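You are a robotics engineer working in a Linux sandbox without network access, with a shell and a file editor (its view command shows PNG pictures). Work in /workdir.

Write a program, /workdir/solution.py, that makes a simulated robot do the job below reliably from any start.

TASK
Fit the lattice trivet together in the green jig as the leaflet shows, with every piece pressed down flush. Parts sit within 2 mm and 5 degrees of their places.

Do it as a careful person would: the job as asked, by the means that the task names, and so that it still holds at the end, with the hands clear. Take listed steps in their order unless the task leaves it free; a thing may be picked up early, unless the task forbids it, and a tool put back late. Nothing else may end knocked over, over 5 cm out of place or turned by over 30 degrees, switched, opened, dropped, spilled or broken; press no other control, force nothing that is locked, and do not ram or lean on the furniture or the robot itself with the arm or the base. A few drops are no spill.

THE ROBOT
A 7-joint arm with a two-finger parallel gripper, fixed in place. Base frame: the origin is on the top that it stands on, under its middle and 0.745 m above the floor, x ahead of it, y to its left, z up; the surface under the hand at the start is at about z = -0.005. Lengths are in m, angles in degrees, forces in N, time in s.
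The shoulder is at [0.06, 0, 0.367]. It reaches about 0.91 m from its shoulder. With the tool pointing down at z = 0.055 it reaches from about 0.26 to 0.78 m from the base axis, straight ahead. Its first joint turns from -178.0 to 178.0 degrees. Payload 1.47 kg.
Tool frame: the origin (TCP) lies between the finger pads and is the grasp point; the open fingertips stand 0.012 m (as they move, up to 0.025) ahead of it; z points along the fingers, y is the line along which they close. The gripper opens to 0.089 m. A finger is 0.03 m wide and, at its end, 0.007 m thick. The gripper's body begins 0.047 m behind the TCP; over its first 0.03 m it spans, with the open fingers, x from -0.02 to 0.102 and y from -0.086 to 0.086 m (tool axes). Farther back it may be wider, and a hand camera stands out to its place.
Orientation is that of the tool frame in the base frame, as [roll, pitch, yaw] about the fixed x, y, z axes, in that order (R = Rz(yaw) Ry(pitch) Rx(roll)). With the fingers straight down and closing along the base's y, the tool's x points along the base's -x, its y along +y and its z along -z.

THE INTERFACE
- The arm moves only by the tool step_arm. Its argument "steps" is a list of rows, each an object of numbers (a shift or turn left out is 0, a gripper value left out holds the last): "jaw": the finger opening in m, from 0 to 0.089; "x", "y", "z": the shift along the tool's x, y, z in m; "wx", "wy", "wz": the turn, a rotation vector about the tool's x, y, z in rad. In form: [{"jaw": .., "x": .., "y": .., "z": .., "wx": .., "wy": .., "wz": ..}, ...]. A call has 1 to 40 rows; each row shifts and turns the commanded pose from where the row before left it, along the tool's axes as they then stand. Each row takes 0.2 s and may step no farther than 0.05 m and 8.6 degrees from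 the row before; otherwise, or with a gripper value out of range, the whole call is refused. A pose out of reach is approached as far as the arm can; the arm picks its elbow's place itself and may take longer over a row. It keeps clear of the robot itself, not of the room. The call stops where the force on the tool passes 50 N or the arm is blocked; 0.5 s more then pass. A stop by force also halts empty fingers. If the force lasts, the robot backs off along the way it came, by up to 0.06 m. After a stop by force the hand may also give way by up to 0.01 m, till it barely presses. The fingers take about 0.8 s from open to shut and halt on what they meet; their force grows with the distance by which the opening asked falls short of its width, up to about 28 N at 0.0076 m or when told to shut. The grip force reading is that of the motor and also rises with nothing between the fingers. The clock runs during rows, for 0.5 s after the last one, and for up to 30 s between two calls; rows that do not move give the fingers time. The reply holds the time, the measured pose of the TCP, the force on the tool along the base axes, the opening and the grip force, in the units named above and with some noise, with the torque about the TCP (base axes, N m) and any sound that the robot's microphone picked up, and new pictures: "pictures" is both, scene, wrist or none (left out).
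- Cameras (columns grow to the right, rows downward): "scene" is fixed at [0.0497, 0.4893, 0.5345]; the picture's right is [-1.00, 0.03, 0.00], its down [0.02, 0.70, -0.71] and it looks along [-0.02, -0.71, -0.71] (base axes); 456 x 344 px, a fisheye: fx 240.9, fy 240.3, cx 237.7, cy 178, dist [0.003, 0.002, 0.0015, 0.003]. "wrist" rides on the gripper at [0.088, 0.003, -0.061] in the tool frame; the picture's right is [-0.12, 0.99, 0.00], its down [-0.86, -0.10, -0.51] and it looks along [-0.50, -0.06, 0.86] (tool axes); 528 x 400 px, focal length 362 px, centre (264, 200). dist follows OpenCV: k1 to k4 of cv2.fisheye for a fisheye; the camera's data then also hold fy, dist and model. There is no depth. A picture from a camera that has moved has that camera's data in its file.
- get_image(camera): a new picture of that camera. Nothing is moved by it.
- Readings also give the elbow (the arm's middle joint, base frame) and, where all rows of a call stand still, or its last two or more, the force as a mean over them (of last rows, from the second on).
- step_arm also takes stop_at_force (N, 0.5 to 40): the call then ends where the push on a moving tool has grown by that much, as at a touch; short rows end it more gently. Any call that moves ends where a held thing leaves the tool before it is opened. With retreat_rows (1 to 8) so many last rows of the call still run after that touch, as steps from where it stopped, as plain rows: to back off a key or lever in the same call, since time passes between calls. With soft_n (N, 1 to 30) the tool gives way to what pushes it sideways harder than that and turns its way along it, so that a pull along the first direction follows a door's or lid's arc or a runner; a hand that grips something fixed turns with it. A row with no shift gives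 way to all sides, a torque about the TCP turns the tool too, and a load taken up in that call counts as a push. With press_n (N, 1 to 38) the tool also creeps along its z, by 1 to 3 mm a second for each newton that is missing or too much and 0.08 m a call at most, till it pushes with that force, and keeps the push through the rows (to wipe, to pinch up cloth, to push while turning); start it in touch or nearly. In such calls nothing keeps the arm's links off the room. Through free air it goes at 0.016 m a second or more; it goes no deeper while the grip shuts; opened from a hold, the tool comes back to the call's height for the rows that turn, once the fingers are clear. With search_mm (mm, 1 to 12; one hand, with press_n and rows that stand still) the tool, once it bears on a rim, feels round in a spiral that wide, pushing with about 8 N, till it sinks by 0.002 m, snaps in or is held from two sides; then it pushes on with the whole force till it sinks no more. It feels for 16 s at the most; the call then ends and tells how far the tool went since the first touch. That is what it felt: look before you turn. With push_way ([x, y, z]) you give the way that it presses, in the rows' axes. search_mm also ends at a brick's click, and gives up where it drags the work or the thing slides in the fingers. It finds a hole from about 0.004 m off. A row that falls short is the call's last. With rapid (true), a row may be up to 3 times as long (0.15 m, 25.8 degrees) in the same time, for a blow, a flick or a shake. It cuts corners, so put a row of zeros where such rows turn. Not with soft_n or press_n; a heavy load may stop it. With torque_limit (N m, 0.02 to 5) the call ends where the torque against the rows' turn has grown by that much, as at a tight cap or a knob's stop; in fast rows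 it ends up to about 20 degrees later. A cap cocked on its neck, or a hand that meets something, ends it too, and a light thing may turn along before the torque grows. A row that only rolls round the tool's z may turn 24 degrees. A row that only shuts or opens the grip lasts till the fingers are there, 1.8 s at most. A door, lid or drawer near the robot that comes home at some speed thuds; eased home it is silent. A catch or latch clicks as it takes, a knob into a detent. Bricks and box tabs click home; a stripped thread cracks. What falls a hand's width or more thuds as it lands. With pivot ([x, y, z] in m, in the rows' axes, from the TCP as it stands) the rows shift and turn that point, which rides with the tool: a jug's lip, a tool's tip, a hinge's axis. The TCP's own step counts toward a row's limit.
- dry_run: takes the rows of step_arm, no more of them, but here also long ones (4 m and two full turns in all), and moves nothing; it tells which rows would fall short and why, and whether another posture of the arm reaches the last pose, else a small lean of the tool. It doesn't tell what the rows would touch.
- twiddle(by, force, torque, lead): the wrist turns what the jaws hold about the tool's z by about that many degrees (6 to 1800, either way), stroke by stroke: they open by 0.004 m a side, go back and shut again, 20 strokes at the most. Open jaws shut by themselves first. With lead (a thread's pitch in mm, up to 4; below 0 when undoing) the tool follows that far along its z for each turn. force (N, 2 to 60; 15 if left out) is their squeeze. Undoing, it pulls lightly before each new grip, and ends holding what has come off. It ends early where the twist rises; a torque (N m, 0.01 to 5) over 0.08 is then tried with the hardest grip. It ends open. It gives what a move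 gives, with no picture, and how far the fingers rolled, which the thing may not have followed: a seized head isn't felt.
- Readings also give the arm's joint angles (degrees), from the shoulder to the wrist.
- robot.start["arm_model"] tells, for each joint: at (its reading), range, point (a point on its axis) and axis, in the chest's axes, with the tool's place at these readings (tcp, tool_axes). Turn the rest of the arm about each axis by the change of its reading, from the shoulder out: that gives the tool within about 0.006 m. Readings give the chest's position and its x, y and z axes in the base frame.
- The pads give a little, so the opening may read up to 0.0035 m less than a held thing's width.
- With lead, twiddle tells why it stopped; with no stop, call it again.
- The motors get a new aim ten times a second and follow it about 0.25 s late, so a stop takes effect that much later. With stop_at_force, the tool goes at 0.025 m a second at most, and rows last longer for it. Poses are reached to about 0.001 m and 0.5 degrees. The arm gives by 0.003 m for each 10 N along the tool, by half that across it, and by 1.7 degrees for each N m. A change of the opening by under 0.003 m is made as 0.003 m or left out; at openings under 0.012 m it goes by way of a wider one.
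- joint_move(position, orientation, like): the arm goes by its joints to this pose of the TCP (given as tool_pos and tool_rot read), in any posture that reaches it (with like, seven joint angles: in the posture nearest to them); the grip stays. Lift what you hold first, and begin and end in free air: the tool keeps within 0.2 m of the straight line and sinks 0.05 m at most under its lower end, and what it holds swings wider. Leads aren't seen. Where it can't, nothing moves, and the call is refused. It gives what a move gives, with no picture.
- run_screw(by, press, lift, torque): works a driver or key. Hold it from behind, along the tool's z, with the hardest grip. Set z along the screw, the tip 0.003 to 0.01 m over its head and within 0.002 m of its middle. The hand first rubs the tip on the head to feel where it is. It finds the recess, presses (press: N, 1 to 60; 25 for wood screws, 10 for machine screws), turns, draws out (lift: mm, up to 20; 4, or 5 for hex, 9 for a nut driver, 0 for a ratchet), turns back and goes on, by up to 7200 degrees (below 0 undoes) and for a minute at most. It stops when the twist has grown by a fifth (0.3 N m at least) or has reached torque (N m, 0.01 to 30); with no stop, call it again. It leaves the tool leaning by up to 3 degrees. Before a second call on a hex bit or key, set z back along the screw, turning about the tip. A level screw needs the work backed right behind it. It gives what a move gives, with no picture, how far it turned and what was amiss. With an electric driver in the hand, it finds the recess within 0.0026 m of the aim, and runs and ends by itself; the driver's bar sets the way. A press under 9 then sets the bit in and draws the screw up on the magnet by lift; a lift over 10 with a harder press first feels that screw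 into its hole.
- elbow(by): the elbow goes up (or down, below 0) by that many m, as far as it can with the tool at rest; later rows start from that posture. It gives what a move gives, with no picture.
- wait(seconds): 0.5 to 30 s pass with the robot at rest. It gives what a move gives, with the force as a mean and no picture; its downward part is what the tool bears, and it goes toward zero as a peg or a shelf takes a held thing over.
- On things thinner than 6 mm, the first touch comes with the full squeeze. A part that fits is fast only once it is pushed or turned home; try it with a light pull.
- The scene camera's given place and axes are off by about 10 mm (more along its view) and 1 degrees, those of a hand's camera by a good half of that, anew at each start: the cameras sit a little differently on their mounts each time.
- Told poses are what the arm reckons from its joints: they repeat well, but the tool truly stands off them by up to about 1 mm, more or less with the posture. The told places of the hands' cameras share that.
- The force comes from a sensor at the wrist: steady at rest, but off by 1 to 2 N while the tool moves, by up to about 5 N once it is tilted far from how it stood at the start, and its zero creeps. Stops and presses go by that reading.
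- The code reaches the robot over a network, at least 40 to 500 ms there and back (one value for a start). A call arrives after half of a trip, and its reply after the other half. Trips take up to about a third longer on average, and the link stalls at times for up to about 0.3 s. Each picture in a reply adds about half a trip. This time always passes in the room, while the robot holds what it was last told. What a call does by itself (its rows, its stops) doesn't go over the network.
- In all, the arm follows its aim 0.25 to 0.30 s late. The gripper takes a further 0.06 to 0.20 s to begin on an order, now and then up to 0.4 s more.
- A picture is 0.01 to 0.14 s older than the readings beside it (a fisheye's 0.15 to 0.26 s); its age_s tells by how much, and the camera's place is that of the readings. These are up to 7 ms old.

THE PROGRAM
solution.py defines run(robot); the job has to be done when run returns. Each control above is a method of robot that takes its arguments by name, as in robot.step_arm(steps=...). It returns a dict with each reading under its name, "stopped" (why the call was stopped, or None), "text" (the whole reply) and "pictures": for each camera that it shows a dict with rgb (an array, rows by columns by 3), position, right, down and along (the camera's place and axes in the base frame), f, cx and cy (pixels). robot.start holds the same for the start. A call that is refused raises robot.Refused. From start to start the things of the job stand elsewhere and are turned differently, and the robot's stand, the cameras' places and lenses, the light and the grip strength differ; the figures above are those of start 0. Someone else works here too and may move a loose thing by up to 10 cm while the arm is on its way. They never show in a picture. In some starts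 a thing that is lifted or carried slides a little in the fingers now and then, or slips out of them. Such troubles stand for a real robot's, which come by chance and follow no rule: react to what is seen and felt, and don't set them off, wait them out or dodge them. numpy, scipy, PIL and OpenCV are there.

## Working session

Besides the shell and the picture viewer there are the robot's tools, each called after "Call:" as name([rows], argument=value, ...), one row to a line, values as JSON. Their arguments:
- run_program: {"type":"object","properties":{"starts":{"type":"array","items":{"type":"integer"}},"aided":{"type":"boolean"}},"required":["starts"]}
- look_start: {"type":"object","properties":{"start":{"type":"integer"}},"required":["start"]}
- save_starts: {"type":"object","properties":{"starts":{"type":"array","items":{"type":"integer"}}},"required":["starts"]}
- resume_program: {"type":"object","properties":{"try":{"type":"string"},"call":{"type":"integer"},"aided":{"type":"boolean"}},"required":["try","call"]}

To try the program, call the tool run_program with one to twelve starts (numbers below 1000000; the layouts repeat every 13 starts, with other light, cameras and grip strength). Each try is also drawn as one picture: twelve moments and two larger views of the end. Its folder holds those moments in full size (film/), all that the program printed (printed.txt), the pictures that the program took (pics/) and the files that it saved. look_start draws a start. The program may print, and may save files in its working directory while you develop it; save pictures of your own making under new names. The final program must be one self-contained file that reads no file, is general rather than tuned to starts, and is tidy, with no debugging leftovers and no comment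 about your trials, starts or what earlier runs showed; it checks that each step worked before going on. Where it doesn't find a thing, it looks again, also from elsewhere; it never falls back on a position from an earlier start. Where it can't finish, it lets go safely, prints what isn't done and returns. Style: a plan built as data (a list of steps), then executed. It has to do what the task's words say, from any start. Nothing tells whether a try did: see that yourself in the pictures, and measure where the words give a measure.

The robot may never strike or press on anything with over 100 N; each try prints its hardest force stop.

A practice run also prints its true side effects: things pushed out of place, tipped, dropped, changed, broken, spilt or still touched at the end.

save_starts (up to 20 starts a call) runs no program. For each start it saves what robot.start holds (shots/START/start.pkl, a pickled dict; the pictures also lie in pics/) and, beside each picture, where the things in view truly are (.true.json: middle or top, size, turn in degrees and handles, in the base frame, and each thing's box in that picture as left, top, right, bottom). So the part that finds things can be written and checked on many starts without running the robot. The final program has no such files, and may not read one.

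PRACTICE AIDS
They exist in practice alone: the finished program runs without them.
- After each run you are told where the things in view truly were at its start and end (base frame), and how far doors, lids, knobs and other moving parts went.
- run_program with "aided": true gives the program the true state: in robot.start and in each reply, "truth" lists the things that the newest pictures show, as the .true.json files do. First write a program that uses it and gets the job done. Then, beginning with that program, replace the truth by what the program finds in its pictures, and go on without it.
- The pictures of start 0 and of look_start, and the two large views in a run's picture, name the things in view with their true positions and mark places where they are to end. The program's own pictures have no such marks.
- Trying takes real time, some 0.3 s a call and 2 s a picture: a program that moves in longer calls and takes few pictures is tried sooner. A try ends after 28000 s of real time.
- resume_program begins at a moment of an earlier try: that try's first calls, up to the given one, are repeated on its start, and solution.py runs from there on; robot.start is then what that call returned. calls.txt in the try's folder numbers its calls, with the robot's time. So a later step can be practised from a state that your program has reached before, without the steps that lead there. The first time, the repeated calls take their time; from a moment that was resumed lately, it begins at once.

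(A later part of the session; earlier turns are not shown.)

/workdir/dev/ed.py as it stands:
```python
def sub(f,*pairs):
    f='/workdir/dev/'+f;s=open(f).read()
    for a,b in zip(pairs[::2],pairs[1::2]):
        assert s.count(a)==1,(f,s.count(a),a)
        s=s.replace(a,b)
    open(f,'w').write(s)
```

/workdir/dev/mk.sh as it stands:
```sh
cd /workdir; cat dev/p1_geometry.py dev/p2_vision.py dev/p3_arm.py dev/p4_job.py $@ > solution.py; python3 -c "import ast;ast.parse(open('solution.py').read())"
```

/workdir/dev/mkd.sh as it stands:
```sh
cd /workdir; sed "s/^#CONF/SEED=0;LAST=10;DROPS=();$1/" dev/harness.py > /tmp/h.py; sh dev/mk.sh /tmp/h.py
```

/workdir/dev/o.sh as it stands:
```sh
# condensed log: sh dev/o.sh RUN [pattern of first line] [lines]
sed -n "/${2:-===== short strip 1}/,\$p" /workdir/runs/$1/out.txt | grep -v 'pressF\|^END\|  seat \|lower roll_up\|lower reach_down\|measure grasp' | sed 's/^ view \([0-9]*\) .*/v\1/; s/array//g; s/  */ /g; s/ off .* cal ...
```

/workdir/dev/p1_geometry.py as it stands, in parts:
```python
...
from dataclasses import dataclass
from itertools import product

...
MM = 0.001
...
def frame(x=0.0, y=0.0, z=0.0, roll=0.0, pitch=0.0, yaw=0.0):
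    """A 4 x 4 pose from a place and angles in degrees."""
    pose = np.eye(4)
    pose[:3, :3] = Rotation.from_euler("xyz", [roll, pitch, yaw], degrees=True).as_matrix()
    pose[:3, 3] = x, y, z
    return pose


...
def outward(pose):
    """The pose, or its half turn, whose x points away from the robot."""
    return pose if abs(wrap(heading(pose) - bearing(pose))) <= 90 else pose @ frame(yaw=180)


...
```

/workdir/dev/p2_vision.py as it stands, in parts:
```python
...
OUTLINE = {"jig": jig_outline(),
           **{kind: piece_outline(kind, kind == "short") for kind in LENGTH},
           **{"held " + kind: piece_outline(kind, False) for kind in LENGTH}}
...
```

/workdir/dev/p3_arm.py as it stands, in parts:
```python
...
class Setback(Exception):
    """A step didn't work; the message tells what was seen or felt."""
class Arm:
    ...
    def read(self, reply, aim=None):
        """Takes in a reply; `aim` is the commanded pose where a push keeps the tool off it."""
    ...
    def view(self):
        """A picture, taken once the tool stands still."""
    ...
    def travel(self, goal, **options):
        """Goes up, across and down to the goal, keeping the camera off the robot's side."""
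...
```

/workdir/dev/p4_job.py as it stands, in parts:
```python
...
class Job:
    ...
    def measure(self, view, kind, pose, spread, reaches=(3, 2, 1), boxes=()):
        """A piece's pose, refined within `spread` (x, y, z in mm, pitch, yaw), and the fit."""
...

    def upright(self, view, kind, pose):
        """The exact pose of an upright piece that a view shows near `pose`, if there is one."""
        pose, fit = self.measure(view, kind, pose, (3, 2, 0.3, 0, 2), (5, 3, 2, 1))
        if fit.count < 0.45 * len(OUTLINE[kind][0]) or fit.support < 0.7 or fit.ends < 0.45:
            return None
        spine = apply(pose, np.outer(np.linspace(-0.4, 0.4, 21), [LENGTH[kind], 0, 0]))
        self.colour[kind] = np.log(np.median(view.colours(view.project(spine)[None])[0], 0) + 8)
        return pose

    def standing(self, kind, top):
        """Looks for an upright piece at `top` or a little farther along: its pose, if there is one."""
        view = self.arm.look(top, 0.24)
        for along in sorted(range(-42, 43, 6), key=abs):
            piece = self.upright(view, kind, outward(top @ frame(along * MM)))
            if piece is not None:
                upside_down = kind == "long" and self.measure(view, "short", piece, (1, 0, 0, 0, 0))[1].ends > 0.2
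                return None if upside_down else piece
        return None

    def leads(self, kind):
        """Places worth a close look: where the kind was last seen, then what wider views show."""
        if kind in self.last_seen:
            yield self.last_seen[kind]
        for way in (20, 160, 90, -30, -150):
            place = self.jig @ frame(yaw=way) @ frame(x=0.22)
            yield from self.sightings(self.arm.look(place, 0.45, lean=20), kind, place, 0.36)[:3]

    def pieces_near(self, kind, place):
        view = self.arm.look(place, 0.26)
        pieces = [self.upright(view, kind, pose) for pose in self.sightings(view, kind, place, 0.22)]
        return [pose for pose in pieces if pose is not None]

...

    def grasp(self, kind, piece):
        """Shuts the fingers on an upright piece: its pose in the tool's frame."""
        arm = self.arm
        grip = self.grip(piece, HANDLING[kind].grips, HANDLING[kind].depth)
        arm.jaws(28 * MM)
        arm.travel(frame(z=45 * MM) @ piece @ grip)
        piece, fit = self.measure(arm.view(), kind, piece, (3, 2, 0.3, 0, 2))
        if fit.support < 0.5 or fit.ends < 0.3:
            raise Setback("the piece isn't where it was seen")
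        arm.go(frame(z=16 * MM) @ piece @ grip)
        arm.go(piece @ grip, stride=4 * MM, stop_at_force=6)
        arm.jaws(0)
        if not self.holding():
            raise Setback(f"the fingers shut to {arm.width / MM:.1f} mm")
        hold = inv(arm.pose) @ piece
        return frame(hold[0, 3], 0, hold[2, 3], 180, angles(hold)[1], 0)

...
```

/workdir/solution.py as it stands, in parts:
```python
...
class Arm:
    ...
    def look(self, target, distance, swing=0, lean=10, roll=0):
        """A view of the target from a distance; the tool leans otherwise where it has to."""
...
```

```bash
cd /workdir; grep -h "measure upright" runs/0[3-5]*/out.txt | awk '$NF>40 && $NF<140' | sed 's/\[.*sup/sup/' | sort -k5 -r | head -8 | sed 's/  */ /g'; python3 - <<'E'
exec(open('/workdir/dev/ed.py').read())
sub('p4_job.py','''    def upright(self, view, kind, pose):
        """The exact pose of an upright piece that a view shows near `pose`, if there is one."""
        pose, fit = self.measure(view, kind, pose, (3, 2, 0.3, 0, 2), (5, 3, 2, 1))
        if fit.count < 0.45 * len(OUTLINE[kind][0]) or fit.support < 0.7 or fit.ends < 0.45:
''','''    def upright(self, view, kind, *guesses):
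        """The exact pose of an upright piece that a view shows near one of the guesses, if there is one."""
        fits = [self.measure(view, kind, guess, (3, 2, 0.3, 0, 2), (5, 3, 2, 1)) for guess in guesses]
        pose, fit = max(fits, key=lambda found: found[1].support + found[1].ends)
        if fit.count < 0.45 * len(OUTLINE[kind][0]) or fit.support < 0.62 or fit.ends < 0.35:
''','''        for along in sorted(range(-42, 43, 6), key=abs):
            piece = self.upright(view, kind, outward(top @ frame(along * MM)))
            if piece is not None:
                upside_down = kind == "long" and self.measure(view, "short", piece, (1, 0, 0, 0, 0))[1].ends > 0.2
                return None if upside_down else piece
        return None
''','''        piece = self.upright(view, kind, *[outward(top @ frame(along * MM)) for along in range(-42, 43, 6)])
        if piece is None or kind != "long":
            return piece
        _, notches = self.measure(view, "short", piece, (1, 0, 0, 0, 0))
        return piece if notches.ends < 0.2 else None
''','''"""Looks for an upright piece at `top` or a little farther along: its pose, if there is one."""''','''"""The pose of a piece that stands the right way up at `top` or a little farther along, if one does."""''',
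'''        arm.travel(frame(z=45 * MM) @ piece @ grip)
        piece, fit = self.measure(arm.view(), kind, piece, (3, 2, 0.3, 0, 2))
        if fit.support < 0.5 or fit.ends < 0.3:
            raise Setback("the piece isn't where it was seen")
''','''        piece = self.hover(kind, piece, grip)
''','''    def grasp(self, kind, piece):
''','''    def hover(self, kind, piece, grip):
        """A piece's pose as seen from over its grip; from higher up if its ends don't show at first."""
        for height in (50 * MM, 80 * MM, 120 * MM):
            self.arm.travel(frame(z=height) @ piece @ grip)
            seen, fit = self.measure(self.arm.view(), kind, piece, (3, 2, 0.3, 0, 2))
            if fit.support > 0.45 and fit.ends > 0.3:
                return seen
        raise Setback("the piece isn't where it was seen")

    def grasp(self, kind, piece):
''')
E
grep -n "def leads" -A28 dev/p4_job.py
```

```text
 measure upright diagonal sup 1.00 ends 1.00 n 76 
 measure upright diagonal sup 1.00 ends 1.00 n 76 
 measure upright diagonal sup 1.00 ends 1.00 n 76 
 measure upright long sup 0.94 ends 1.00 n 124 
 measure upright short sup 0.78 ends 0.25 n 112 
 measure upright short sup 0.78 ends 0.25 n 112 
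 measure upright long sup 0.77 ends 0.50 n 124 
 measure upright long sup 0.76 ends 0.00 n 124 
144:    def leads(self, kind):
145-        """Places worth a close look: where the kind was last seen, then what wider views show."""
146-        if kind in self.last_seen:
147-            yield self.last_seen[kind]
148-        for way in (20, 160, 90, -30, -150):
149-            place = self.jig @ frame(yaw=way) @ frame(x=0.22)
150-            yield from self.sightings(self.arm.look(place, 0.45, lean=20), kind, place, 0.36)[:3]
151-
152-    def pieces_near(self, kind, place):
153-        view = self.arm.look(place, 0.26)
154-        pieces = [self.upright(view, kind, pose) for pose in self.sightings(view, kind, place, 0.22)]
155-        return [pose for pose in pieces if pose is not None]
156-
157-    def find(self, kind):
158-        """The loose pieces of a kind that stand together, the nearest to the robot first."""
159-        for place in self.leads(kind):
160-            pieces = self.pieces_near(kind, place)
161-            if pieces:
162-                self.last_seen[kind] = frame(*np.mean(pieces, 0)[:3, 3])
163-                return sorted(pieces, key=radius)
164-        raise Setback("no such piece was found")
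165-
166-    # Handling a piece.
167-
168-    def grip(self, piece, grips, depth):
169-        """The tool's pose, in a piece's frame, for the first of the grips that is in reach."""
170-        for along, most in grips:
171-            for lean in sorted(range(-most, most + 1, 2), key=abs):
172-                tips = FINGER * np.sin(np.radians(abs(lean))) - depth * self.size
```

```bash
cd /workdir; grep -h "measure upright.*tilt" runs/0[3-5]*/out.txt | awk '$NF>40 && $NF<140' | sed 's/\[[^]]*\] sup/sup/' | sort -k5 -r | head -5 | sed 's/  */ /g'; python3 - <<'E'
exec(open('/workdir/dev/ed.py').read())
sub('p4_job.py','''    def pieces_near(self, kind, place):
        view = self.arm.look(place, 0.26)
''','''    def pieces_near(self, kind, place, swing=0):
        view = self.arm.look(place, 0.26, swing)
''','''        for place in self.leads(kind):
            pieces = self.pieces_near(kind, place)
''','''        for place, swing in zip(self.leads(kind), cycle((0, 0, -25, 25))):
            pieces = self.pieces_near(kind, place, swing)
''')
sub('p1_geometry.py','import product','import cycle, product')
E
sh dev/mk.sh; cp solution.py dev/old/clean_061.py
```

```text
 measure upright long sup 0.66 ends 0.38 n 124 TRUE [-8.5 12.2 -0.3] yaw 4 tilt 90
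 measure upright short sup 0.65 ends 0.38 n 112 TRUE [ -49.9 -102.6 0.4] yaw -27 tilt 90
 measure upright long sup 0.62 ends 0.50 n 124 TRUE [-37.5 12.2 -0.2] yaw 4 tilt 90
 measure upright short sup 0.62 ends 0.22 n 112 TRUE [ -59.1 -102.5 0.1] yaw -27 tilt 90
 measure upright short sup 0.61 ends 0.25 n 112 TRUE [ -41.4 -102.6 0.3] yaw -27 tilt 90
```

Call:
run_program(starts=[1301,1306,1311,1312,2601,2606,2611,2604,2612])

```text
start 1301: the program ran to its end; ended at 922 s after 665 calls; force stops 0; side effects: none; picture: runs/061_start1301/film.png
truly, at the start (base frame, m): short trivet strip middle [0.649, -0.16, 0.012], turned 166.0 degrees; long trivet strip middle [0.742, -0.436, 0.012], turned -33.0 degrees; short trivet strip middle [0.638, -0.204, 0.012], turned 166.0 degrees; long trivet strip middle [0.717, -0.474, 0.012], turned -33.0 degrees; short trivet strip middle [0.627, -0.249, 0.012], turned 166.0 degrees; long trivet strip middle [0.692, -0.513, 0.012], turned -33.0 degrees; pale diagonal middle [0.263, -0.15, 0.012], turned -10.0 degrees; pale diagonal middle [0.255, -0.195, 0.012], turned -10.0 degrees; pale diagonal middle [0.247, -0.24, 0.012], turned -10.0 degrees; pale diagonal middle [0.24, -0.286, 0.012], turned -10.0 degrees; diagonal holder middle [0.251, -0.218, 0.0], turned 170.0 degrees; short strip holder middle [0.638, -0.204, 0.0], turned 166.0 degrees
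truly, at the end (base frame, m): short trivet strip middle [0.388, -0.398, 0.014], turned 86.0 degrees; long trivet strip middle [0.441, -0.401, 0.014], turned -3.0 degrees; short trivet strip middle [0.441, -0.401, 0.014], turned 86.0 degrees; long trivet strip middle [0.438, -0.454, 0.014], turned -3.0 degrees; short trivet strip middle [0.494, -0.404, 0.014], turned 86.0 degrees; long trivet strip middle [0.445, -0.348, 0.014], turned -3.0 degrees; pale diagonal middle [0.466, -0.429, 0.014], turned 42.0 degrees; pale diagonal middle [0.47, -0.376, 0.014], turned -49.0 degrees; pale diagonal middle [0.413, -0.426, 0.014], turned -48.0 degrees; pale diagonal middle [0.416, -0.372, 0.014], turned 41.0 degrees; leaflet middle [0.354, -0.611, 0.116], turned 179.0 degrees; diagonal holder middle [0.251, -0.218, 0.0], turned 170.0 degrees; short strip holder middle [0.638, -0.204, 0.0], turned 166.0 degrees; long strip holder middle [0.726, -0.45, 0.0], turned 146.0 degrees
The trivet is fitted together and pressed flush.

start 1306: the program ran to its end; ended at 1108 s after 673 calls; force stops 0; side effects: none; picture: runs/061_start1306/film.png
truly, at the start (base frame, m): short trivet strip middle [0.594, -0.237, 0.012], turned -161.0 degrees; long trivet strip middle [0.656, -0.481, 0.012], turned -9.0 degrees; short trivet strip middle [0.609, -0.282, 0.012], turned -161.0 degrees; long trivet strip middle [0.648, -0.528, 0.012], turned -9.0 degrees; short trivet strip middle [0.625, -0.327, 0.012], turned -161.0 degrees; long trivet strip middle [0.64, -0.575, 0.012], turned -9.0 degrees; pale diagonal middle [0.188, -0.278, 0.012], turned 171.0 degrees; pale diagonal middle [0.182, -0.325, 0.012], turned -8.0 degrees; pale diagonal middle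 [0.176, -0.372, 0.012], turned -8.0 degrees; pale diagonal middle [0.169, -0.419, 0.012], turned -8.0 degrees; short strip holder middle [0.609, -0.282, 0.0], turned -161.0 degrees
truly, at the end (base frame, m): short trivet strip middle [0.313, -0.376, 0.014], turned 84.0 degrees; long trivet strip middle [0.368, -0.382, 0.014], turned -6.0 degrees; short trivet strip middle [0.367, -0.382, 0.014], turned 84.0 degrees; long trivet strip middle [0.362, -0.436, 0.014], turned -6.0 degrees; short trivet strip middle [0.422, -0.388, 0.014], turned 84.0 degrees; long trivet strip middle [0.373, -0.328, 0.014], turned -6.0 degrees; pale diagonal middle [0.392, -0.412, 0.014], turned 39.0 degrees; pale diagonal middle [0.398, -0.358, 0.014], turned -51.0 degrees; pale diagonal middle [0.337, -0.407, 0.014], turned -51.0 degrees; pale diagonal middle [0.344, -0.352, 0.014], turned -141.0 degrees; diagonal holder middle [0.179, -0.349, 0.0], turned 172.0 degrees; leaflet middle [0.234, -0.571, 0.118], turned 172.0 degrees; short strip holder middle [0.609, -0.282, 0.0], turned -161.0 degrees; long strip holder middle [0.653, -0.498, 0.0], turned 164.0 degrees
The trivet is fitted together and pressed flush.

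start 1311: the program ran to its end; ended at 870 s after 659 calls; force stops 0; side effects: none; picture: runs/061_start1311/film.png
truly, at the start (base frame, m): short trivet strip middle [0.69, -0.039, 0.015], turned 161.0 degrees; long trivet strip middle [0.732, -0.312, 0.015], turned 20.0 degrees; short trivet strip middle [0.675, -0.083, 0.015], turned 161.0 degrees; long trivet strip middle [0.748, -0.355, 0.015], turned 20.0 degrees; short trivet strip middle [0.652, -0.123, 0.015], turned 162.0 degrees; long trivet strip middle [0.764, -0.398, 0.015], turned 20.0 degrees; pale diagonal middle [0.263, -0.281, 0.015], turned 7.0 degrees; pale diagonal middle [0.269, -0.326, 0.015], turned 7.0 degrees; pale diagonal middle [0.275, -0.372, 0.015], turned 7.0 degrees; pale diagonal middle [0.28, -0.418, 0.015], turned 7.0 degrees; short strip holder middle [0.675, -0.083, 0.004], turned 161.0 degrees
truly, at the end (base frame, m): short trivet strip middle [0.552, -0.315, 0.017], turned 97.0 degrees; long trivet strip middle [0.499, -0.322, 0.017], turned 7.0 degrees; short trivet strip middle [0.499, -0.321, 0.017], turned 96.0 degrees; long trivet strip middle [0.505, -0.374, 0.017], turned 7.0 degrees; short trivet strip middle [0.447, -0.328, 0.017], turned 97.0 degrees; long trivet strip middle [0.493, -0.269, 0.017], turned 7.0 degrees; pale diagonal middle [0.529, -0.345, 0.017], turned 52.0 degrees; pale diagonal middle [0.523, -0.292, 0.017], turned -39.0 degrees; pale diagonal middle [0.476, -0.351, 0.017], turned -38.0 degrees; pale diagonal middle [0.47, -0.298, 0.017], turned 52.0 degrees; leaflet middle [0.469, -0.549, 0.123], turned -173.0 degrees; diagonal holder middle [0.272, -0.349, 0.004], turned -173.0 degrees; long strip holder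 middle [0.742, -0.324, 0.004], turned -171.0 degrees; short strip holder middle [0.675, -0.083, 0.004], turned 161.0 degrees
The trivet is fitted together and pressed flush.

start 1312: the program ran to its end; ended at 876 s after 672 calls; force stops 0; side effects: none; picture: runs/061_start1312/film.png
truly, at the start (base frame, m): short trivet strip middle [0.745, 0.003, 0.013], turned 162.0 degrees; long trivet strip middle [0.743, -0.214, 0.013], turned 17.0 degrees; short trivet strip middle [0.731, -0.039, 0.013], turned 162.0 degrees; long trivet strip middle [0.756, -0.257, 0.013], turned 17.0 degrees; short trivet strip middle [0.717, -0.082, 0.013], turned 162.0 degrees; long trivet strip middle [0.769, -0.3, 0.013], turned 17.0 degrees; pale diagonal middle [0.285, -0.094, 0.013], turned -9.0 degrees; pale diagonal middle [0.277, -0.138, 0.013], turned -9.0 degrees; pale diagonal middle [0.27, -0.182, 0.013], turned -9.0 degrees; pale diagonal middle [0.263, -0.226, 0.013], turned -9.0 degrees
truly, at the end (base frame, m): short trivet strip middle [0.556, -0.239, 0.015], turned 95.0 degrees; long trivet strip middle [0.505, -0.244, 0.015], turned 5.0 degrees; short trivet strip middle [0.505, -0.244, 0.015], turned 95.0 degrees; long trivet strip middle [0.51, -0.295, 0.015], turned 5.0 degrees; short trivet strip middle [0.453, -0.249, 0.015], turned 95.0 degrees; long trivet strip middle [0.5, -0.193, 0.015], turned 5.0 degrees; pale diagonal middle [0.533, -0.268, 0.015], turned 50.0 degrees; pale diagonal middle [0.528, -0.216, 0.015], turned -40.0 degrees; pale diagonal middle [0.481, -0.273, 0.015], turned -39.0 degrees; pale diagonal middle [0.477, -0.221, 0.015], turned 51.0 degrees; leaflet middle [0.45, -0.454, 0.124], turned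 -173.0 degrees; diagonal holder middle [0.273, -0.161, 0.002], turned 171.0 degrees; long strip holder middle [0.756, -0.257, 0.002], turned -163.0 degrees; short strip holder middle [0.731, -0.039, 0.002], turned 162.0 degrees
The trivet is fitted together and pressed flush.

start 2601: the program ran to its end; ended at 849 s after 650 calls; force stops 0; side effects: none; picture: runs/061_start2601/film.png
truly, at the start (base frame, m): short trivet strip middle [0.649, -0.16, 0.012], turned 166.0 degrees; long trivet strip middle [0.742, -0.436, 0.012], turned -33.0 degrees; short trivet strip middle [0.638, -0.204, 0.012], turned 166.0 degrees; long trivet strip middle [0.717, -0.474, 0.012], turned -33.0 degrees; short trivet strip middle [0.627, -0.249, 0.012], turned 166.0 degrees; long trivet strip middle [0.692, -0.513, 0.012], turned -33.0 degrees; pale diagonal middle [0.263, -0.15, 0.012], turned -10.0 degrees; pale diagonal middle [0.255, -0.195, 0.012], turned -10.0 degrees; pale diagonal middle [0.247, -0.24, 0.012], turned -10.0 degrees; pale diagonal middle [0.24, -0.286, 0.012], turned -10.0 degrees; diagonal holder middle [0.251, -0.218, 0.0], turned 170.0 degrees; leaflet middle [0.354, -0.611, 0.116], turned 179.0 degrees; short strip holder middle [0.638, -0.204, 0.0], turned 166.0 degrees
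truly, at the end (base frame, m): short trivet strip middle [0.388, -0.398, 0.014], turned 87.0 degrees; long trivet strip middle [0.441, -0.401, 0.014], turned -3.0 degrees; short trivet strip middle [0.441, -0.401, 0.014], turned 87.0 degrees; long trivet strip middle [0.438, -0.454, 0.014], turned -3.0 degrees; short trivet strip middle [0.494, -0.404, 0.014], turned 87.0 degrees; long trivet strip middle [0.444, -0.347, 0.014], turned -3.0 degrees; pale diagonal middle [0.466, -0.429, 0.014], turned 42.0 degrees; pale diagonal middle [0.469, -0.376, 0.014], turned -49.0 degrees; pale diagonal middle [0.413, -0.426, 0.014], turned -48.0 degrees; pale diagonal middle [0.416, -0.372, 0.014], turned 42.0 degrees; leaflet middle [0.354, -0.611, 0.116], turned 179.0 degrees; short strip holder middle [0.638, -0.204, 0.0], turned 166.0 degrees; long strip holder middle [0.726, -0.448, 0.0], turned 147.0 degrees; diagonal holder middle [0.251, -0.218, 0.0], turned 170.0 degrees
The trivet is fitted together and pressed flush.

start 2606: the program ran to its end; ended at 966 s after 660 calls; force stops 0; side effects: none; picture: runs/061_start2606/film.png
truly, at the start (base frame, m): short trivet strip middle [0.594, -0.237, 0.012], turned -161.0 degrees; long trivet strip middle [0.656, -0.481, 0.012], turned -9.0 degrees; short trivet strip middle [0.609, -0.282, 0.012], turned -161.0 degrees; long trivet strip middle [0.648, -0.528, 0.012], turned -9.0 degrees; short trivet strip middle [0.625, -0.327, 0.012], turned -161.0 degrees; long trivet strip middle [0.64, -0.575, 0.012], turned -9.0 degrees; pale diagonal middle [0.188, -0.278, 0.012], turned 171.0 degrees; pale diagonal middle [0.182, -0.325, 0.012], turned -8.0 degrees; pale diagonal middle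 [0.176, -0.372, 0.012], turned -8.0 degrees; pale diagonal middle [0.169, -0.419, 0.012], turned -8.0 degrees; short strip holder middle [0.609, -0.282, 0.0], turned -161.0 degrees
truly, at the end (base frame, m): short trivet strip middle [0.313, -0.377, 0.014], turned 83.0 degrees; long trivet strip middle [0.367, -0.383, 0.014], turned -6.0 degrees; short trivet strip middle [0.367, -0.383, 0.014], turned 83.0 degrees; long trivet strip middle [0.361, -0.437, 0.014], turned -6.0 degrees; short trivet strip middle [0.421, -0.389, 0.014], turned 84.0 degrees; long trivet strip middle [0.373, -0.328, 0.014], turned -6.0 degrees; pale diagonal middle [0.391, -0.413, 0.014], turned -141.0 degrees; pale diagonal middle [0.398, -0.358, 0.014], turned -52.0 degrees; pale diagonal middle [0.337, -0.407, 0.014], turned -51.0 degrees; pale diagonal middle [0.343, -0.353, 0.014], turned 38.0 degrees; leaflet middle [0.234, -0.571, 0.118], turned 172.0 degrees; diagonal holder middle [0.179, -0.349, 0.0], turned 172.0 degrees; short strip holder middle [0.609, -0.282, 0.0], turned -161.0 degrees; long strip holder middle [0.653, -0.498, 0.0], turned 163.0 degrees
The trivet is fitted together and pressed flush.

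start 2611: the program ran to its end; ended at 986 s after 674 calls; force stops 0; side effects: none; picture: runs/061_start2611/film.png
truly, at the start (base frame, m): short trivet strip middle [0.69, -0.039, 0.015], turned 161.0 degrees; long trivet strip middle [0.732, -0.312, 0.015], turned 20.0 degrees; short trivet strip middle [0.675, -0.083, 0.015], turned 161.0 degrees; long trivet strip middle [0.748, -0.355, 0.015], turned 20.0 degrees; short trivet strip middle [0.652, -0.123, 0.015], turned 162.0 degrees; long trivet strip middle [0.764, -0.398, 0.015], turned 20.0 degrees; pale diagonal middle [0.263, -0.281, 0.015], turned 7.0 degrees; pale diagonal middle [0.269, -0.326, 0.015], turned 7.0 degrees; pale diagonal middle [0.275, -0.372, 0.015], turned 7.0 degrees; pale diagonal middle [0.28, -0.418, 0.015], turned 7.0 degrees; diagonal holder middle [0.272, -0.349, 0.004], turned -173.0 degrees; leaflet middle [0.469, -0.549, 0.123], turned -173.0 degrees
truly, at the end (base frame, m): short trivet strip middle [0.552, -0.316, 0.017], turned 96.0 degrees; long trivet strip middle [0.499, -0.322, 0.017], turned 7.0 degrees; short trivet strip middle [0.499, -0.322, 0.017], turned 96.0 degrees; long trivet strip middle [0.505, -0.375, 0.017], turned 7.0 degrees; short trivet strip middle [0.446, -0.328, 0.017], turned 96.0 degrees; long trivet strip middle [0.493, -0.269, 0.017], turned 6.0 degrees; pale diagonal middle [0.528, -0.345, 0.017], turned 51.0 degrees; pale diagonal middle [0.523, -0.292, 0.017], turned -39.0 degrees; pale diagonal middle [0.476, -0.351, 0.017], turned -38.0 degrees; pale diagonal middle [0.47, -0.298, 0.017], turned 52.0 degrees; leaflet middle [0.469, -0.549, 0.123], turned -173.0 degrees; diagonal holder middle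 [0.272, -0.349, 0.004], turned -173.0 degrees; long strip holder middle [0.741, -0.326, 0.004], turned -171.0 degrees; short strip holder middle [0.675, -0.083, 0.004], turned 161.0 degrees
The trivet is fitted together and pressed flush.

start 2604: the program ran to its end; ended at 1120 s after 760 calls; force stops 0; side effects: none; picture: runs/061_start2604/film.png
truly, at the start (base frame, m): short trivet strip middle [0.163, 0.613, 0.017], turned -76.0 degrees; long trivet strip middle [0.406, 0.678, 0.017], turned 77.0 degrees; short trivet strip middle [0.205, 0.623, 0.017], turned -76.0 degrees; long trivet strip middle [0.448, 0.668, 0.017], turned 77.0 degrees; short trivet strip middle [0.247, 0.633, 0.017], turned -76.0 degrees; long trivet strip middle [0.49, 0.658, 0.017], turned 77.0 degrees; pale diagonal middle [0.188, 0.207, 0.017], turned 76.0 degrees; pale diagonal middle [0.23, 0.197, 0.017], turned 76.0 degrees; pale diagonal middle [0.272, 0.187, 0.017], turned 76.0 degrees; pale diagonal middle [0.314, 0.177, 0.017], turned 76.0 degrees; leaflet middle [0.576, 0.354, 0.122], turned -96.0 degrees; diagonal holder middle [0.251, 0.192, 0.007], turned -104.0 degrees; worn sleeve middle [0.28, -0.054, 0.036], turned -135.0 degrees
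truly, at the end (base frame, m): short trivet strip middle [0.365, 0.355, 0.019], turned 177.0 degrees; long trivet strip middle [0.368, 0.405, 0.019], turned 87.0 degrees; short trivet strip middle [0.368, 0.405, 0.019], turned 177.0 degrees; long trivet strip middle [0.418, 0.402, 0.019], turned 87.0 degrees; short trivet strip middle [0.37, 0.455, 0.019], turned 177.0 degrees; long trivet strip middle [0.318, 0.407, 0.019], turned 87.0 degrees; pale diagonal middle [0.394, 0.428, 0.019], turned 132.0 degrees; pale diagonal middle [0.344, 0.431, 0.019], turned 42.0 degrees; pale diagonal middle [0.392, 0.378, 0.019], turned 42.0 degrees; pale diagonal middle [0.342, 0.381, 0.019], turned 132.0 degrees; leaflet middle [0.576, 0.354, 0.122], turned -96.0 degrees; diagonal holder middle [0.252, 0.192, 0.007], turned -104.0 degrees; short strip holder middle [0.204, 0.623, 0.007], turned -76.0 degrees; long strip holder middle [0.448, 0.668, 0.007], turned -103.0 degrees
short strip 3: the arm stopped: stopped in row 8: the held thing left the tool; the commanded pose is now the measured one
The trivet is fitted together and pressed flush.

start 2612: the program ran to its end; ended at 876 s after 685 calls; force stops 0; side effects: none; picture: runs/061_start2612/film.png
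truly, at the start (base frame, m): short trivet strip middle [0.745, 0.003, 0.013], turned 162.0 degrees; long trivet strip middle [0.743, -0.214, 0.013], turned 17.0 degrees; short trivet strip middle [0.731, -0.039, 0.013], turned 162.0 degrees; long trivet strip middle [0.756, -0.257, 0.013], turned 17.0 degrees; short trivet strip middle [0.717, -0.082, 0.013], turned 162.0 degrees; long trivet strip middle [0.769, -0.3, 0.013], turned 17.0 degrees; pale diagonal middle [0.285, -0.094, 0.013], turned -9.0 degrees; pale diagonal middle [0.277, -0.138, 0.013], turned -9.0 degrees; pale diagonal middle [0.27, -0.182, 0.013], turned -9.0 degrees; pale diagonal middle [0.263, -0.226, 0.013], turned -9.0 degrees; leaflet middle [0.45, -0.454, 0.124], turned -173.0 degrees; diagonal holder middle [0.274, -0.16, 0.002], turned 171.0 degrees; worn sleeve middle [0.011, -0.22, 0.031], turned 158.0 degrees
truly, at the end (base frame, m): short trivet strip middle [0.556, -0.239, 0.015], turned 95.0 degrees; long trivet strip middle [0.505, -0.244, 0.015], turned 5.0 degrees; short trivet strip middle [0.505, -0.244, 0.015], turned 95.0 degrees; long trivet strip middle [0.51, -0.295, 0.015], turned 5.0 degrees; short trivet strip middle [0.453, -0.249, 0.015], turned 95.0 degrees; long trivet strip middle [0.5, -0.193, 0.015], turned 5.0 degrees; pale diagonal middle [0.533, -0.267, 0.015], turned 51.0 degrees; pale diagonal middle [0.528, -0.216, 0.015], turned -40.0 degrees; pale diagonal middle [0.481, -0.272, 0.015], turned -39.0 degrees; pale diagonal middle [0.477, -0.221, 0.015], turned 51.0 degrees; leaflet middle [0.45, -0.454, 0.124], turned -173.0 degrees; diagonal holder middle [0.274, -0.161, 0.002], turned 171.0 degrees; long strip holder middle [0.756, -0.257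, 0.002], turned -163.0 degrees; short strip holder middle [0.731, -0.039, 0.002], turned 162.0 degrees
The trivet is fitted together and pressed flush.
```

```bash
cd /workdir; sh dev/mkd.sh "LAST=10;DROPS=(6,7,8,9);SEED=4"
```

```text
(no output)
```

Call:
run_program(starts=[206,207,208,209,210,211], aided=true)

```text
start 206: the program ran to its end; ended at 1262 s after 908 calls; force stops 0; side effects: none; picture: runs/062_start206/film.png
truly, at the start (base frame, m): short trivet strip middle [0.69, -0.039, 0.015], turned 161.0 degrees; long trivet strip middle [0.732, -0.312, 0.015], turned 20.0 degrees; short trivet strip middle [0.675, -0.083, 0.015], turned 161.0 degrees; long trivet strip middle [0.748, -0.355, 0.015], turned 20.0 degrees; short trivet strip middle [0.652, -0.123, 0.015], turned 162.0 degrees; long trivet strip middle [0.764, -0.398, 0.015], turned 20.0 degrees; pale diagonal middle [0.263, -0.281, 0.015], turned 7.0 degrees; pale diagonal middle [0.269, -0.326, 0.015], turned 7.0 degrees; pale diagonal middle [0.275, -0.372, 0.015], turned 7.0 degrees; pale diagonal middle [0.28, -0.418, 0.015], turned 7.0 degrees; diagonal holder middle [0.272, -0.349, 0.004], turned -173.0 degrees; leaflet middle [0.469, -0.549, 0.123], turned -173.0 degrees; worn sleeve middle [0.059, -0.304, 0.032], turned -169.0 degrees; short strip holder middle [0.675, -0.083, 0.004], turned 161.0 degrees
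truly, at the end (base frame, m): short trivet strip middle [0.552, -0.316, 0.017], turned 97.0 degrees; long trivet strip middle [0.499, -0.321, 0.017], turned 7.0 degrees; short trivet strip middle [0.499, -0.322, 0.017], turned 97.0 degrees; long trivet strip middle [0.506, -0.374, 0.017], turned 7.0 degrees; short trivet strip middle [0.447, -0.328, 0.017], turned 97.0 degrees; long trivet strip middle [0.493, -0.269, 0.017], turned 7.0 degrees; pale diagonal middle [0.523, -0.292, 0.017], turned -38.0 degrees; pale diagonal middle [0.525, -0.349, 0.022], turned 54.0 degrees; pale diagonal middle [0.476, -0.351, 0.017], turned -38.0 degrees; pale diagonal middle [0.47, -0.298, 0.017], turned 51.0 degrees; leaflet middle [0.469, -0.549, 0.123], turned -173.0 degrees; long strip holder middle [0.741, -0.325, 0.004], turned -171.0 degrees; diagonal holder middle [0.272, -0.35, 0.004], turned -173.0 degrees; short strip holder middle [0.675, -0.082, 0.004], turned 161.0 degrees
Stopped: diagonal 1 isn't seen in its place. Not done: diagonal 1.

start 207: the program ran to its end; ended at 3683 s after 1960 calls; force stops 0; side effects: none; picture: runs/062_start207/film.png
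truly, at the start (base frame, m): short trivet strip middle [0.745, 0.003, 0.013], turned 162.0 degrees; long trivet strip middle [0.743, -0.214, 0.013], turned 17.0 degrees; short trivet strip middle [0.731, -0.039, 0.013], turned 162.0 degrees; long trivet strip middle [0.756, -0.257, 0.013], turned 17.0 degrees; short trivet strip middle [0.717, -0.082, 0.013], turned 162.0 degrees; long trivet strip middle [0.769, -0.3, 0.013], turned 17.0 degrees; pale diagonal middle [0.285, -0.094, 0.013], turned -9.0 degrees; pale diagonal middle [0.277, -0.138, 0.013], turned -9.0 degrees; pale diagonal middle [0.27, -0.182, 0.013], turned -9.0 degrees; pale diagonal middle [0.263, -0.226, 0.013], turned -9.0 degrees; leaflet middle [0.45, -0.454, 0.124], turned -173.0 degrees; diagonal holder middle [0.274, -0.16, 0.002], turned 171.0 degrees
truly, at the end (base frame, m): short trivet strip middle [0.556, -0.239, 0.015], turned 95.0 degrees; long trivet strip middle [0.504, -0.244, 0.015], turned 6.0 degrees; short trivet strip middle [0.504, -0.244, 0.015], turned -85.0 degrees; long trivet strip middle [0.509, -0.295, 0.015], turned 5.0 degrees; short trivet strip middle [0.453, -0.249, 0.015], turned 95.0 degrees; long trivet strip middle [0.499, -0.193, 0.015], turned 5.0 degrees; pale diagonal middle [0.495, -0.108, -0.003], turned 4.0 degrees; pale diagonal middle [0.27, -0.183, 0.013], turned -9.0 degrees; pale diagonal middle [0.263, -0.227, 0.013], turned -9.0 degrees; diagonal holder middle [0.274, -0.161, 0.002], turned 170.0 degrees; short strip holder middle [0.731, -0.04, 0.002], turned 162.0 degrees; long strip holder middle [0.756, -0.257, 0.002], turned -163.0 degrees; leaflet middle [0.45, -0.454, 0.124], turned -173.0 degrees
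short strip 2: the arm stopped: stopped in row 5: the held thing left the tool; the commanded pose is now the measured one
diagonal 1: the piece couldn't be stood on edge
diagonal 1: the fingers found no hold where the piece lay
diagonal 1: the arm stopped: stopped in row 16: the held thing left the tool; the commanded pose is now the measured one
diagonal 2: the piece couldn't be stood on edge
diagonal 2: the fingers found no hold where the piece lay
diagonal 2: the arm stopped: stopped in row 7: the held thing left the tool; the commanded pose is now the measured one
diagonal 2: the piece couldn't be stood on edge
diagonal 2: the fingers found no hold where the piece lay
diagonal 2: the piece couldn't be stood on edge
diagonal 2: the fingers found no hold where the piece lay
diagonal 2: the arm stopped: stopped in row 13: the held thing left the tool; the commanded pose is now the measured one
diagonal 2: the fingers found no hold where the piece lay
diagonal 2: the piece couldn't be stood on edge
diagonal 2: the fingers found no hold where the piece lay
Stopped: diagonal 2 couldn't be fitted. Not done: diagonal 2, diagonal 3, diagonal 4.

start 208: the program ran to its end; ended at 2276 s after 1563 calls; force stops 1, the hardest at 50 N; side effects: none; picture: runs/062_start208/film.png
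truly, at the start (base frame, m): short trivet strip middle [0.699, -0.149, 0.014], turned -158.0 degrees; long trivet strip middle [0.712, -0.344, 0.014], turned 11.0 degrees; short trivet strip middle [0.716, -0.191, 0.014], turned -158.0 degrees; long trivet strip middle [0.72, -0.389, 0.014], turned 11.0 degrees; short trivet strip middle [0.71, -0.243, 0.014], turned -157.0 degrees; long trivet strip middle [0.729, -0.434, 0.014], turned 11.0 degrees; pale diagonal middle [0.311, -0.247, 0.014], turned -9.0 degrees; pale diagonal middle [0.303, -0.292, 0.014], turned -9.0 degrees; pale diagonal middle [0.296, -0.337, 0.014], turned -11.0 degrees; pale diagonal middle [0.289, -0.382, 0.014], turned 172.0 degrees; diagonal holder middle [0.3, -0.315, 0.003], turned 171.0 degrees; leaflet middle [0.437, -0.553, 0.118], turned -175.0 degrees; worn sleeve middle [-0.033, -0.288, 0.032], turned 146.0 degrees
truly, at the end (base frame, m): short trivet strip middle [0.435, -0.352, 0.017], turned 93.0 degrees; long trivet strip middle [0.488, -0.348, 0.017], turned 4.0 degrees; short trivet strip middle [0.488, -0.348, 0.017], turned 94.0 degrees; long trivet strip middle [0.491, -0.401, 0.017], turned 4.0 degrees; short trivet strip middle [0.541, -0.345, 0.017], turned 94.0 degrees; long trivet strip middle [0.485, -0.295, 0.017], turned 4.0 degrees; pale diagonal middle [0.513, -0.32, 0.017], turned -42.0 degrees; pale diagonal middle [0.516, -0.373, 0.017], turned 49.0 degrees; pale diagonal middle [0.463, -0.376, 0.017], turned -41.0 degrees; pale diagonal middle [0.46, -0.323, 0.017], turned -131.0 degrees; leaflet middle [0.437, -0.553, 0.118], turned -175.0 degrees; diagonal holder middle [0.3, -0.314, 0.003], turned 171.0 degrees; long strip holder middle [0.717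, -0.357, 0.003], turned -180.0 degrees; short strip holder middle [0.715, -0.191, 0.003], turned -158.0 degrees
diagonal 1: the piece couldn't be stood on edge
diagonal 1: the fingers found no hold where the piece lay
diagonal 1: the fingers found no hold where the piece lay
diagonal 3: the piece couldn't be stood on edge
diagonal 3: the fingers found no hold where the piece lay
diagonal 3: the fingers found no hold where the piece lay
The trivet is fitted together and pressed flush.

start 209: the program ran to its end; ended at 1724 s after 1177 calls; force stops 0; side effects: none; picture: runs/062_start209/film.png
truly, at the start (base frame, m): short trivet strip middle [0.649, -0.16, 0.012], turned 166.0 degrees; long trivet strip middle [0.742, -0.436, 0.012], turned -33.0 degrees; short trivet strip middle [0.638, -0.204, 0.012], turned 166.0 degrees; long trivet strip middle [0.717, -0.474, 0.012], turned -33.0 degrees; short trivet strip middle [0.627, -0.249, 0.012], turned 166.0 degrees; long trivet strip middle [0.692, -0.513, 0.012], turned -33.0 degrees; pale diagonal middle [0.263, -0.15, 0.012], turned -10.0 degrees; pale diagonal middle [0.255, -0.195, 0.012], turned -10.0 degrees; pale diagonal middle [0.247, -0.24, 0.012], turned -10.0 degrees; pale diagonal middle [0.24, -0.286, 0.012], turned -10.0 degrees; diagonal holder middle [0.251, -0.218, 0.0], turned 170.0 degrees; leaflet middle [0.354, -0.611, 0.116], turned 179.0 degrees; drum washer middle [-0.192, -0.273, 0.118], turned 177.0 degrees; new sleeve middle [-0.192, -0.273, 0.075], turned 177.0 degrees
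truly, at the end (base frame, m): short trivet strip middle [0.388, -0.398, 0.014], turned 87.0 degrees; long trivet strip middle [0.441, -0.401, 0.014], turned -3.0 degrees; short trivet strip middle [0.441, -0.401, 0.014], turned 86.0 degrees; long trivet strip middle [0.438, -0.454, 0.014], turned -3.0 degrees; short trivet strip middle [0.494, -0.404, 0.014], turned 87.0 degrees; long trivet strip middle [0.445, -0.348, 0.014], turned -3.0 degrees; pale diagonal middle [0.466, -0.429, 0.014], turned -138.0 degrees; pale diagonal middle [0.47, -0.376, 0.014], turned -49.0 degrees; pale diagonal middle [0.413, -0.426, 0.014], turned -48.0 degrees; pale diagonal middle [0.417, -0.373, 0.014], turned 42.0 degrees; leaflet middle [0.354, -0.611, 0.116], turned 179.0 degrees; long strip holder middle [0.727, -0.448, 0.0], turned 146.0 degrees; diagonal holder middle [0.251, -0.218, 0.0], turned 170.0 degrees; short strip holder middle [0.638, -0.204, 0.0], turned 166.0 degrees
diagonal 1: its top is +4.4 mm off flush
diagonal 3: the fingers didn't get hold of the piece
The trivet is fitted together and pressed flush.

start 210: the program ran to its end; ended at 2547 s after 1493 calls; force stops 0; side effects: none; picture: runs/062_start210/film.png
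truly, at the start (base frame, m): short trivet strip middle [0.691, -0.203, 0.014], turned 180.0 degrees; long trivet strip middle [0.622, -0.462, 0.014], turned 21.0 degrees; short trivet strip middle [0.691, -0.249, 0.014], turned 180.0 degrees; long trivet strip middle [0.638, -0.504, 0.014], turned 21.0 degrees; short trivet strip middle [0.69, -0.294, 0.014], turned 180.0 degrees; long trivet strip middle [0.654, -0.547, 0.014], turned 21.0 degrees; pale diagonal middle [0.163, -0.265, 0.014], turned 21.0 degrees; pale diagonal middle [0.179, -0.308, 0.014], turned 21.0 degrees; pale diagonal middle [0.195, -0.351, 0.014], turned 21.0 degrees; pale diagonal middle [0.211, -0.394, 0.014], turned 21.0 degrees; diagonal holder middle [0.187, -0.33, 0.002], turned -159.0 degrees; leaflet middle [0.233, -0.612, 0.126], turned 172.0 degrees; drum washer middle [-0.199, -0.259, 0.117], turned 174.0 degrees
truly, at the end (base frame, m): short trivet strip middle [0.375, -0.413, 0.016], turned 84.0 degrees; long trivet strip middle [0.428, -0.419, 0.016], turned -6.0 degrees; short trivet strip middle [0.428, -0.419, 0.016], turned 84.0 degrees; long trivet strip middle [0.422, -0.472, 0.016], turned -6.0 degrees; short trivet strip middle [0.48, -0.425, 0.016], turned 84.0 degrees; long trivet strip middle [0.433, -0.366, 0.016], turned -6.0 degrees; pale diagonal middle [0.451, -0.448, 0.016], turned -141.0 degrees; pale diagonal middle [0.457, -0.396, 0.016], turned 128.0 degrees; pale diagonal middle [0.398, -0.443, 0.016], turned 129.0 degrees; pale diagonal middle [0.404, -0.39, 0.016], turned -141.0 degrees; leaflet middle [0.233, -0.612, 0.126], turned 172.0 degrees; long strip holder middle [0.632, -0.476, 0.002], turned -173.0 degrees; diagonal holder middle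 [0.183, -0.321, 0.002], turned -158.0 degrees; short strip holder middle [0.691, -0.249, 0.002], turned 180.0 degrees
diagonal 3: the fingers found no hold where the piece lay
diagonal 3: the arm stopped: stopped in row 3: the held thing left the tool; the commanded pose is now the measured one
diagonal 3: the piece isn't seen standing the right way up
The trivet is fitted together and pressed flush.

start 211: the program ran to its end; ended at 2353 s after 1701 calls; force stops 0; side effects: none; picture: runs/062_start211/film.png
truly, at the start (base frame, m): short trivet strip middle [0.6, -0.118, 0.018], turned 164.0 degrees; long trivet strip middle [0.678, -0.414, 0.018], turned 6.0 degrees; short trivet strip middle [0.588, -0.16, 0.018], turned 164.0 degrees; long trivet strip middle [0.683, -0.458, 0.018], turned 6.0 degrees; short trivet strip middle [0.576, -0.203, 0.018], turned 164.0 degrees; long trivet strip middle [0.688, -0.502, 0.018], turned 6.0 degrees; pale diagonal middle [0.254, -0.306, 0.018], turned -47.0 degrees; pale diagonal middle [0.222, -0.336, 0.018], turned -47.0 degrees; pale diagonal middle [0.19, -0.367, 0.018], turned -47.0 degrees; diagonal holder middle [0.206, -0.351, 0.008], turned 133.0 degrees; leaflet middle [0.334, -0.598, 0.127], turned -178.0 degrees; worn sleeve middle [0.024, -0.34, 0.037], turned -169.0 degrees
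truly, at the end (base frame, m): short trivet strip middle [0.459, -0.393, 0.02], turned 89.0 degrees; long trivet strip middle [0.459, -0.393, 0.02], turned -1.0 degrees; short trivet strip middle [0.408, -0.392, 0.02], turned 89.0 degrees; long trivet strip middle [0.458, -0.443, 0.02], turned -1.0 degrees; short trivet strip middle [0.509, -0.394, 0.02], turned 89.0 degrees; long trivet strip middle [0.46, -0.342, 0.02], turned -1.0 degrees; pale diagonal middle [0.485, -0.368, 0.02], turned -46.0 degrees; pale diagonal middle [0.484, -0.419, 0.02], turned 44.0 degrees; pale diagonal middle [0.433, -0.418, 0.02], turned -46.0 degrees; pale diagonal middle [0.434, -0.367, 0.02], turned 44.0 degrees; leaflet middle [0.334, -0.598, 0.127], turned -178.0 degrees; long strip holder middle [0.684, -0.427, 0.008], turned 176.0 degrees; diagonal holder middle [0.206, -0.351, 0.008], turned 133.0 degrees; short strip holder middle [0.588, -0.16, 0.008], turned 164.0 degrees
diagonal 2: the arm stopped: stopped in row 5: the held thing left the tool; the commanded pose is now the measured one
diagonal 3: its top is -6.0 mm off flush
diagonal 4: the fingers found no hold where the piece lay
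diagonal 4: the arm stopped: stopped in row 15: the held thing left the tool; the commanded pose is now the measured one
diagonal 4: the fingers found no hold where the piece lay
diagonal 4: the piece couldn't be stood on edge
diagonal 4: the fingers found no hold where the piece lay
diagonal 4: the arm stopped: stopped in row 9: the held thing left the tool; the commanded pose is now the measured one
The trivet is fitted together and pressed flush.
```

```bash
cd /workdir; sh dev/mk.sh; cmp solution.py dev/old/clean_061.py && echo same; sh dev/o.sh 062_start206 "===== diagonal 1" 22; echo ...; grep -v "^END\|pressF" runs/062_start206/out.txt | tail -12 | cut -c1-150 | sed 's/  */ /g'
```

```text
same
===== diagonal 1 call 413
v52 v53  measure upright diagonal [-1.3 0.51 0.09 0. -0.2 ] sup 1.00 ends 1.00 n 76 TRUE [ 0.6 1.9 -0.6] yaw -1 tilt 0
 measure upright diagonal [ 0.13 0.06 0.06 0. -0.65] sup 1.00 ends 1.00 n 76 TRUE [ 0.6 1.2 -0.6] yaw -0 tilt 0
 measure upright diagonal [-0.14 -0.21 0.01 0. -0.28] sup 1.00 ends 1.00 n 76 TRUE [-0.3 0.6 -0.5] yaw -1 tilt 0
v54 v55 v56 v57  measure hover diagonal [ 0.97 1.27 0.04 0. -0.33] sup 0.97 ends 1.00 n 76 TRUE [-0.3 0.6 -0.7] yaw -0 tilt 0
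 hold [-0.49 0. 16.26] [180. 0.1 0. ] w 0.0061 27.0 call 443
 INJECT 0.8970065779686676 call 444
diagonal 1: the arm stopped: injected drop
v58  measure seated diagonal [-0.04 -0.63 -0.1 -0.07 1.27] sup 0.63 ends 0.56 n 76 TRUE [-3.6 -0.2 7.5] yaw 5 tilt 46
 press 20 -2.1 call 458
===== diagonal 2 call 458
v59  measure upright diagonal [ 0.28 0.01 0.17 0. -0.71] sup 1.00 ends 1.00 n 76 TRUE [-1.3 -0.1 -0.7] yaw -0 tilt 0
 measure upright diagonal [ 0.19 -0.11 0.1 0. -0.52] sup 1.00 ends 1.00 n 76 TRUE [-0.2 0.3 -0.6] yaw -0 tilt 0
 measure upright diagonal [ 0.3 0.66 0.07 0. -0.55] sup 1.00 ends 1.00 n 76 TRUE [-0.2 0.1 -0.6] yaw -0 tilt 0
v60 v61 v62 v63  measure hover diagonal [0.65 0.14 0.06 0. 0.16] sup 0.97 ends 1.00 n 76 TRUE [-0.8 0.2 -0.7] yaw -1 tilt 0
 hold [ 0.17 0. 16.53] [180. 0.5 0. ] w 0.0061 27.6 call 484
 INJECT 0.5078596799000913 call 485
diagonal 2: the arm stopped: injected drop
v64  measure seated diagonal [ 0.85 0.09 0.45 0.2 -0.21] sup 0.25 ends 1.00 n 76 TRUE [ 38.2 -43.2 4.1] yaw -86 tilt 88
v65  measure upright diagonal [-0.14 0.63 0.14 0. -0.65] sup 1.00 ends 1.00 n 76 TRUE [-0.5 -0.2 -0.7] yaw -0 tilt 0
v66 v67 v68  stray (([-107.74, 31.08, 0.61]), ([ 0. , -14.61, -21.26]), 'TRUE [0.8 0.1 4.9] yaw -3 tilt 97')
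 pinch False w 0.0285 call 519
...
 measure seated long [ 0.66 -0.31 -0.18 -0.43 -0.04] sup 0.94 ends 1.00 n 124 TRUE [-0.9 -0.3 -0.4] yaw 0 tilt 0
 measure seated long [ 0.82 -0.06 -0.41 -0.33 -0.08] sup 0.91 ends 1.00 n 124 TRUE [-1.2 0.1 -0.2] yaw -1 tilt 0
 measure seated long [ 0.71 -0.07 -0.32 -0.48 -0.17] sup 0.97 ends 1.00 n 124 TRUE [-0.6 -0.2 -0.2] yaw -1 tilt 0
 measure seated diagonal [ 0.31 -0.87 -0.05 -0.05 0.98] sup 0.16 ends 0.50 n 76 TRUE [-6.1 -0.4 4.5] yaw 3 tilt 83
 measure seated diagonal [ 1.18 0.38 -0.24 -0.35 -0.55] sup 0.92 ends 0.62 n 76 TRUE [-0.6 0. -0.3] yaw -0 tilt 0
 measure seated diagonal [ 0.93 -0.11 -0.21 -0.24 0.31] sup 0.89 ends 0.50 n 76 TRUE [-0.8 0.1 -0.4] yaw -0 tilt 180
 measure seated diagonal [ 0.55 -0.27 -0.27 -0.02 -0.38] sup 0.93 ends 0.75 n 76 TRUE [-0.2 0.1 -0.3] yaw -0 tilt 0
 press 20 -1.7 call 899
 view 94 call 905 t 1257.5 [-52.6, 24.7, 14.5, 127.5, -28.4, 9.6, 23.2]
 measure seated diagonal [ 0.08 -1.06 -0.05 -0.02 0.42] sup 0.16 ends 0.50 n 76 TRUE [-5.7 1.1 4.5] yaw 2 tilt 89
Stopped: diagonal 1 isn't seen in its place. Not done: diagonal 1.
cpu 22.892935491
```

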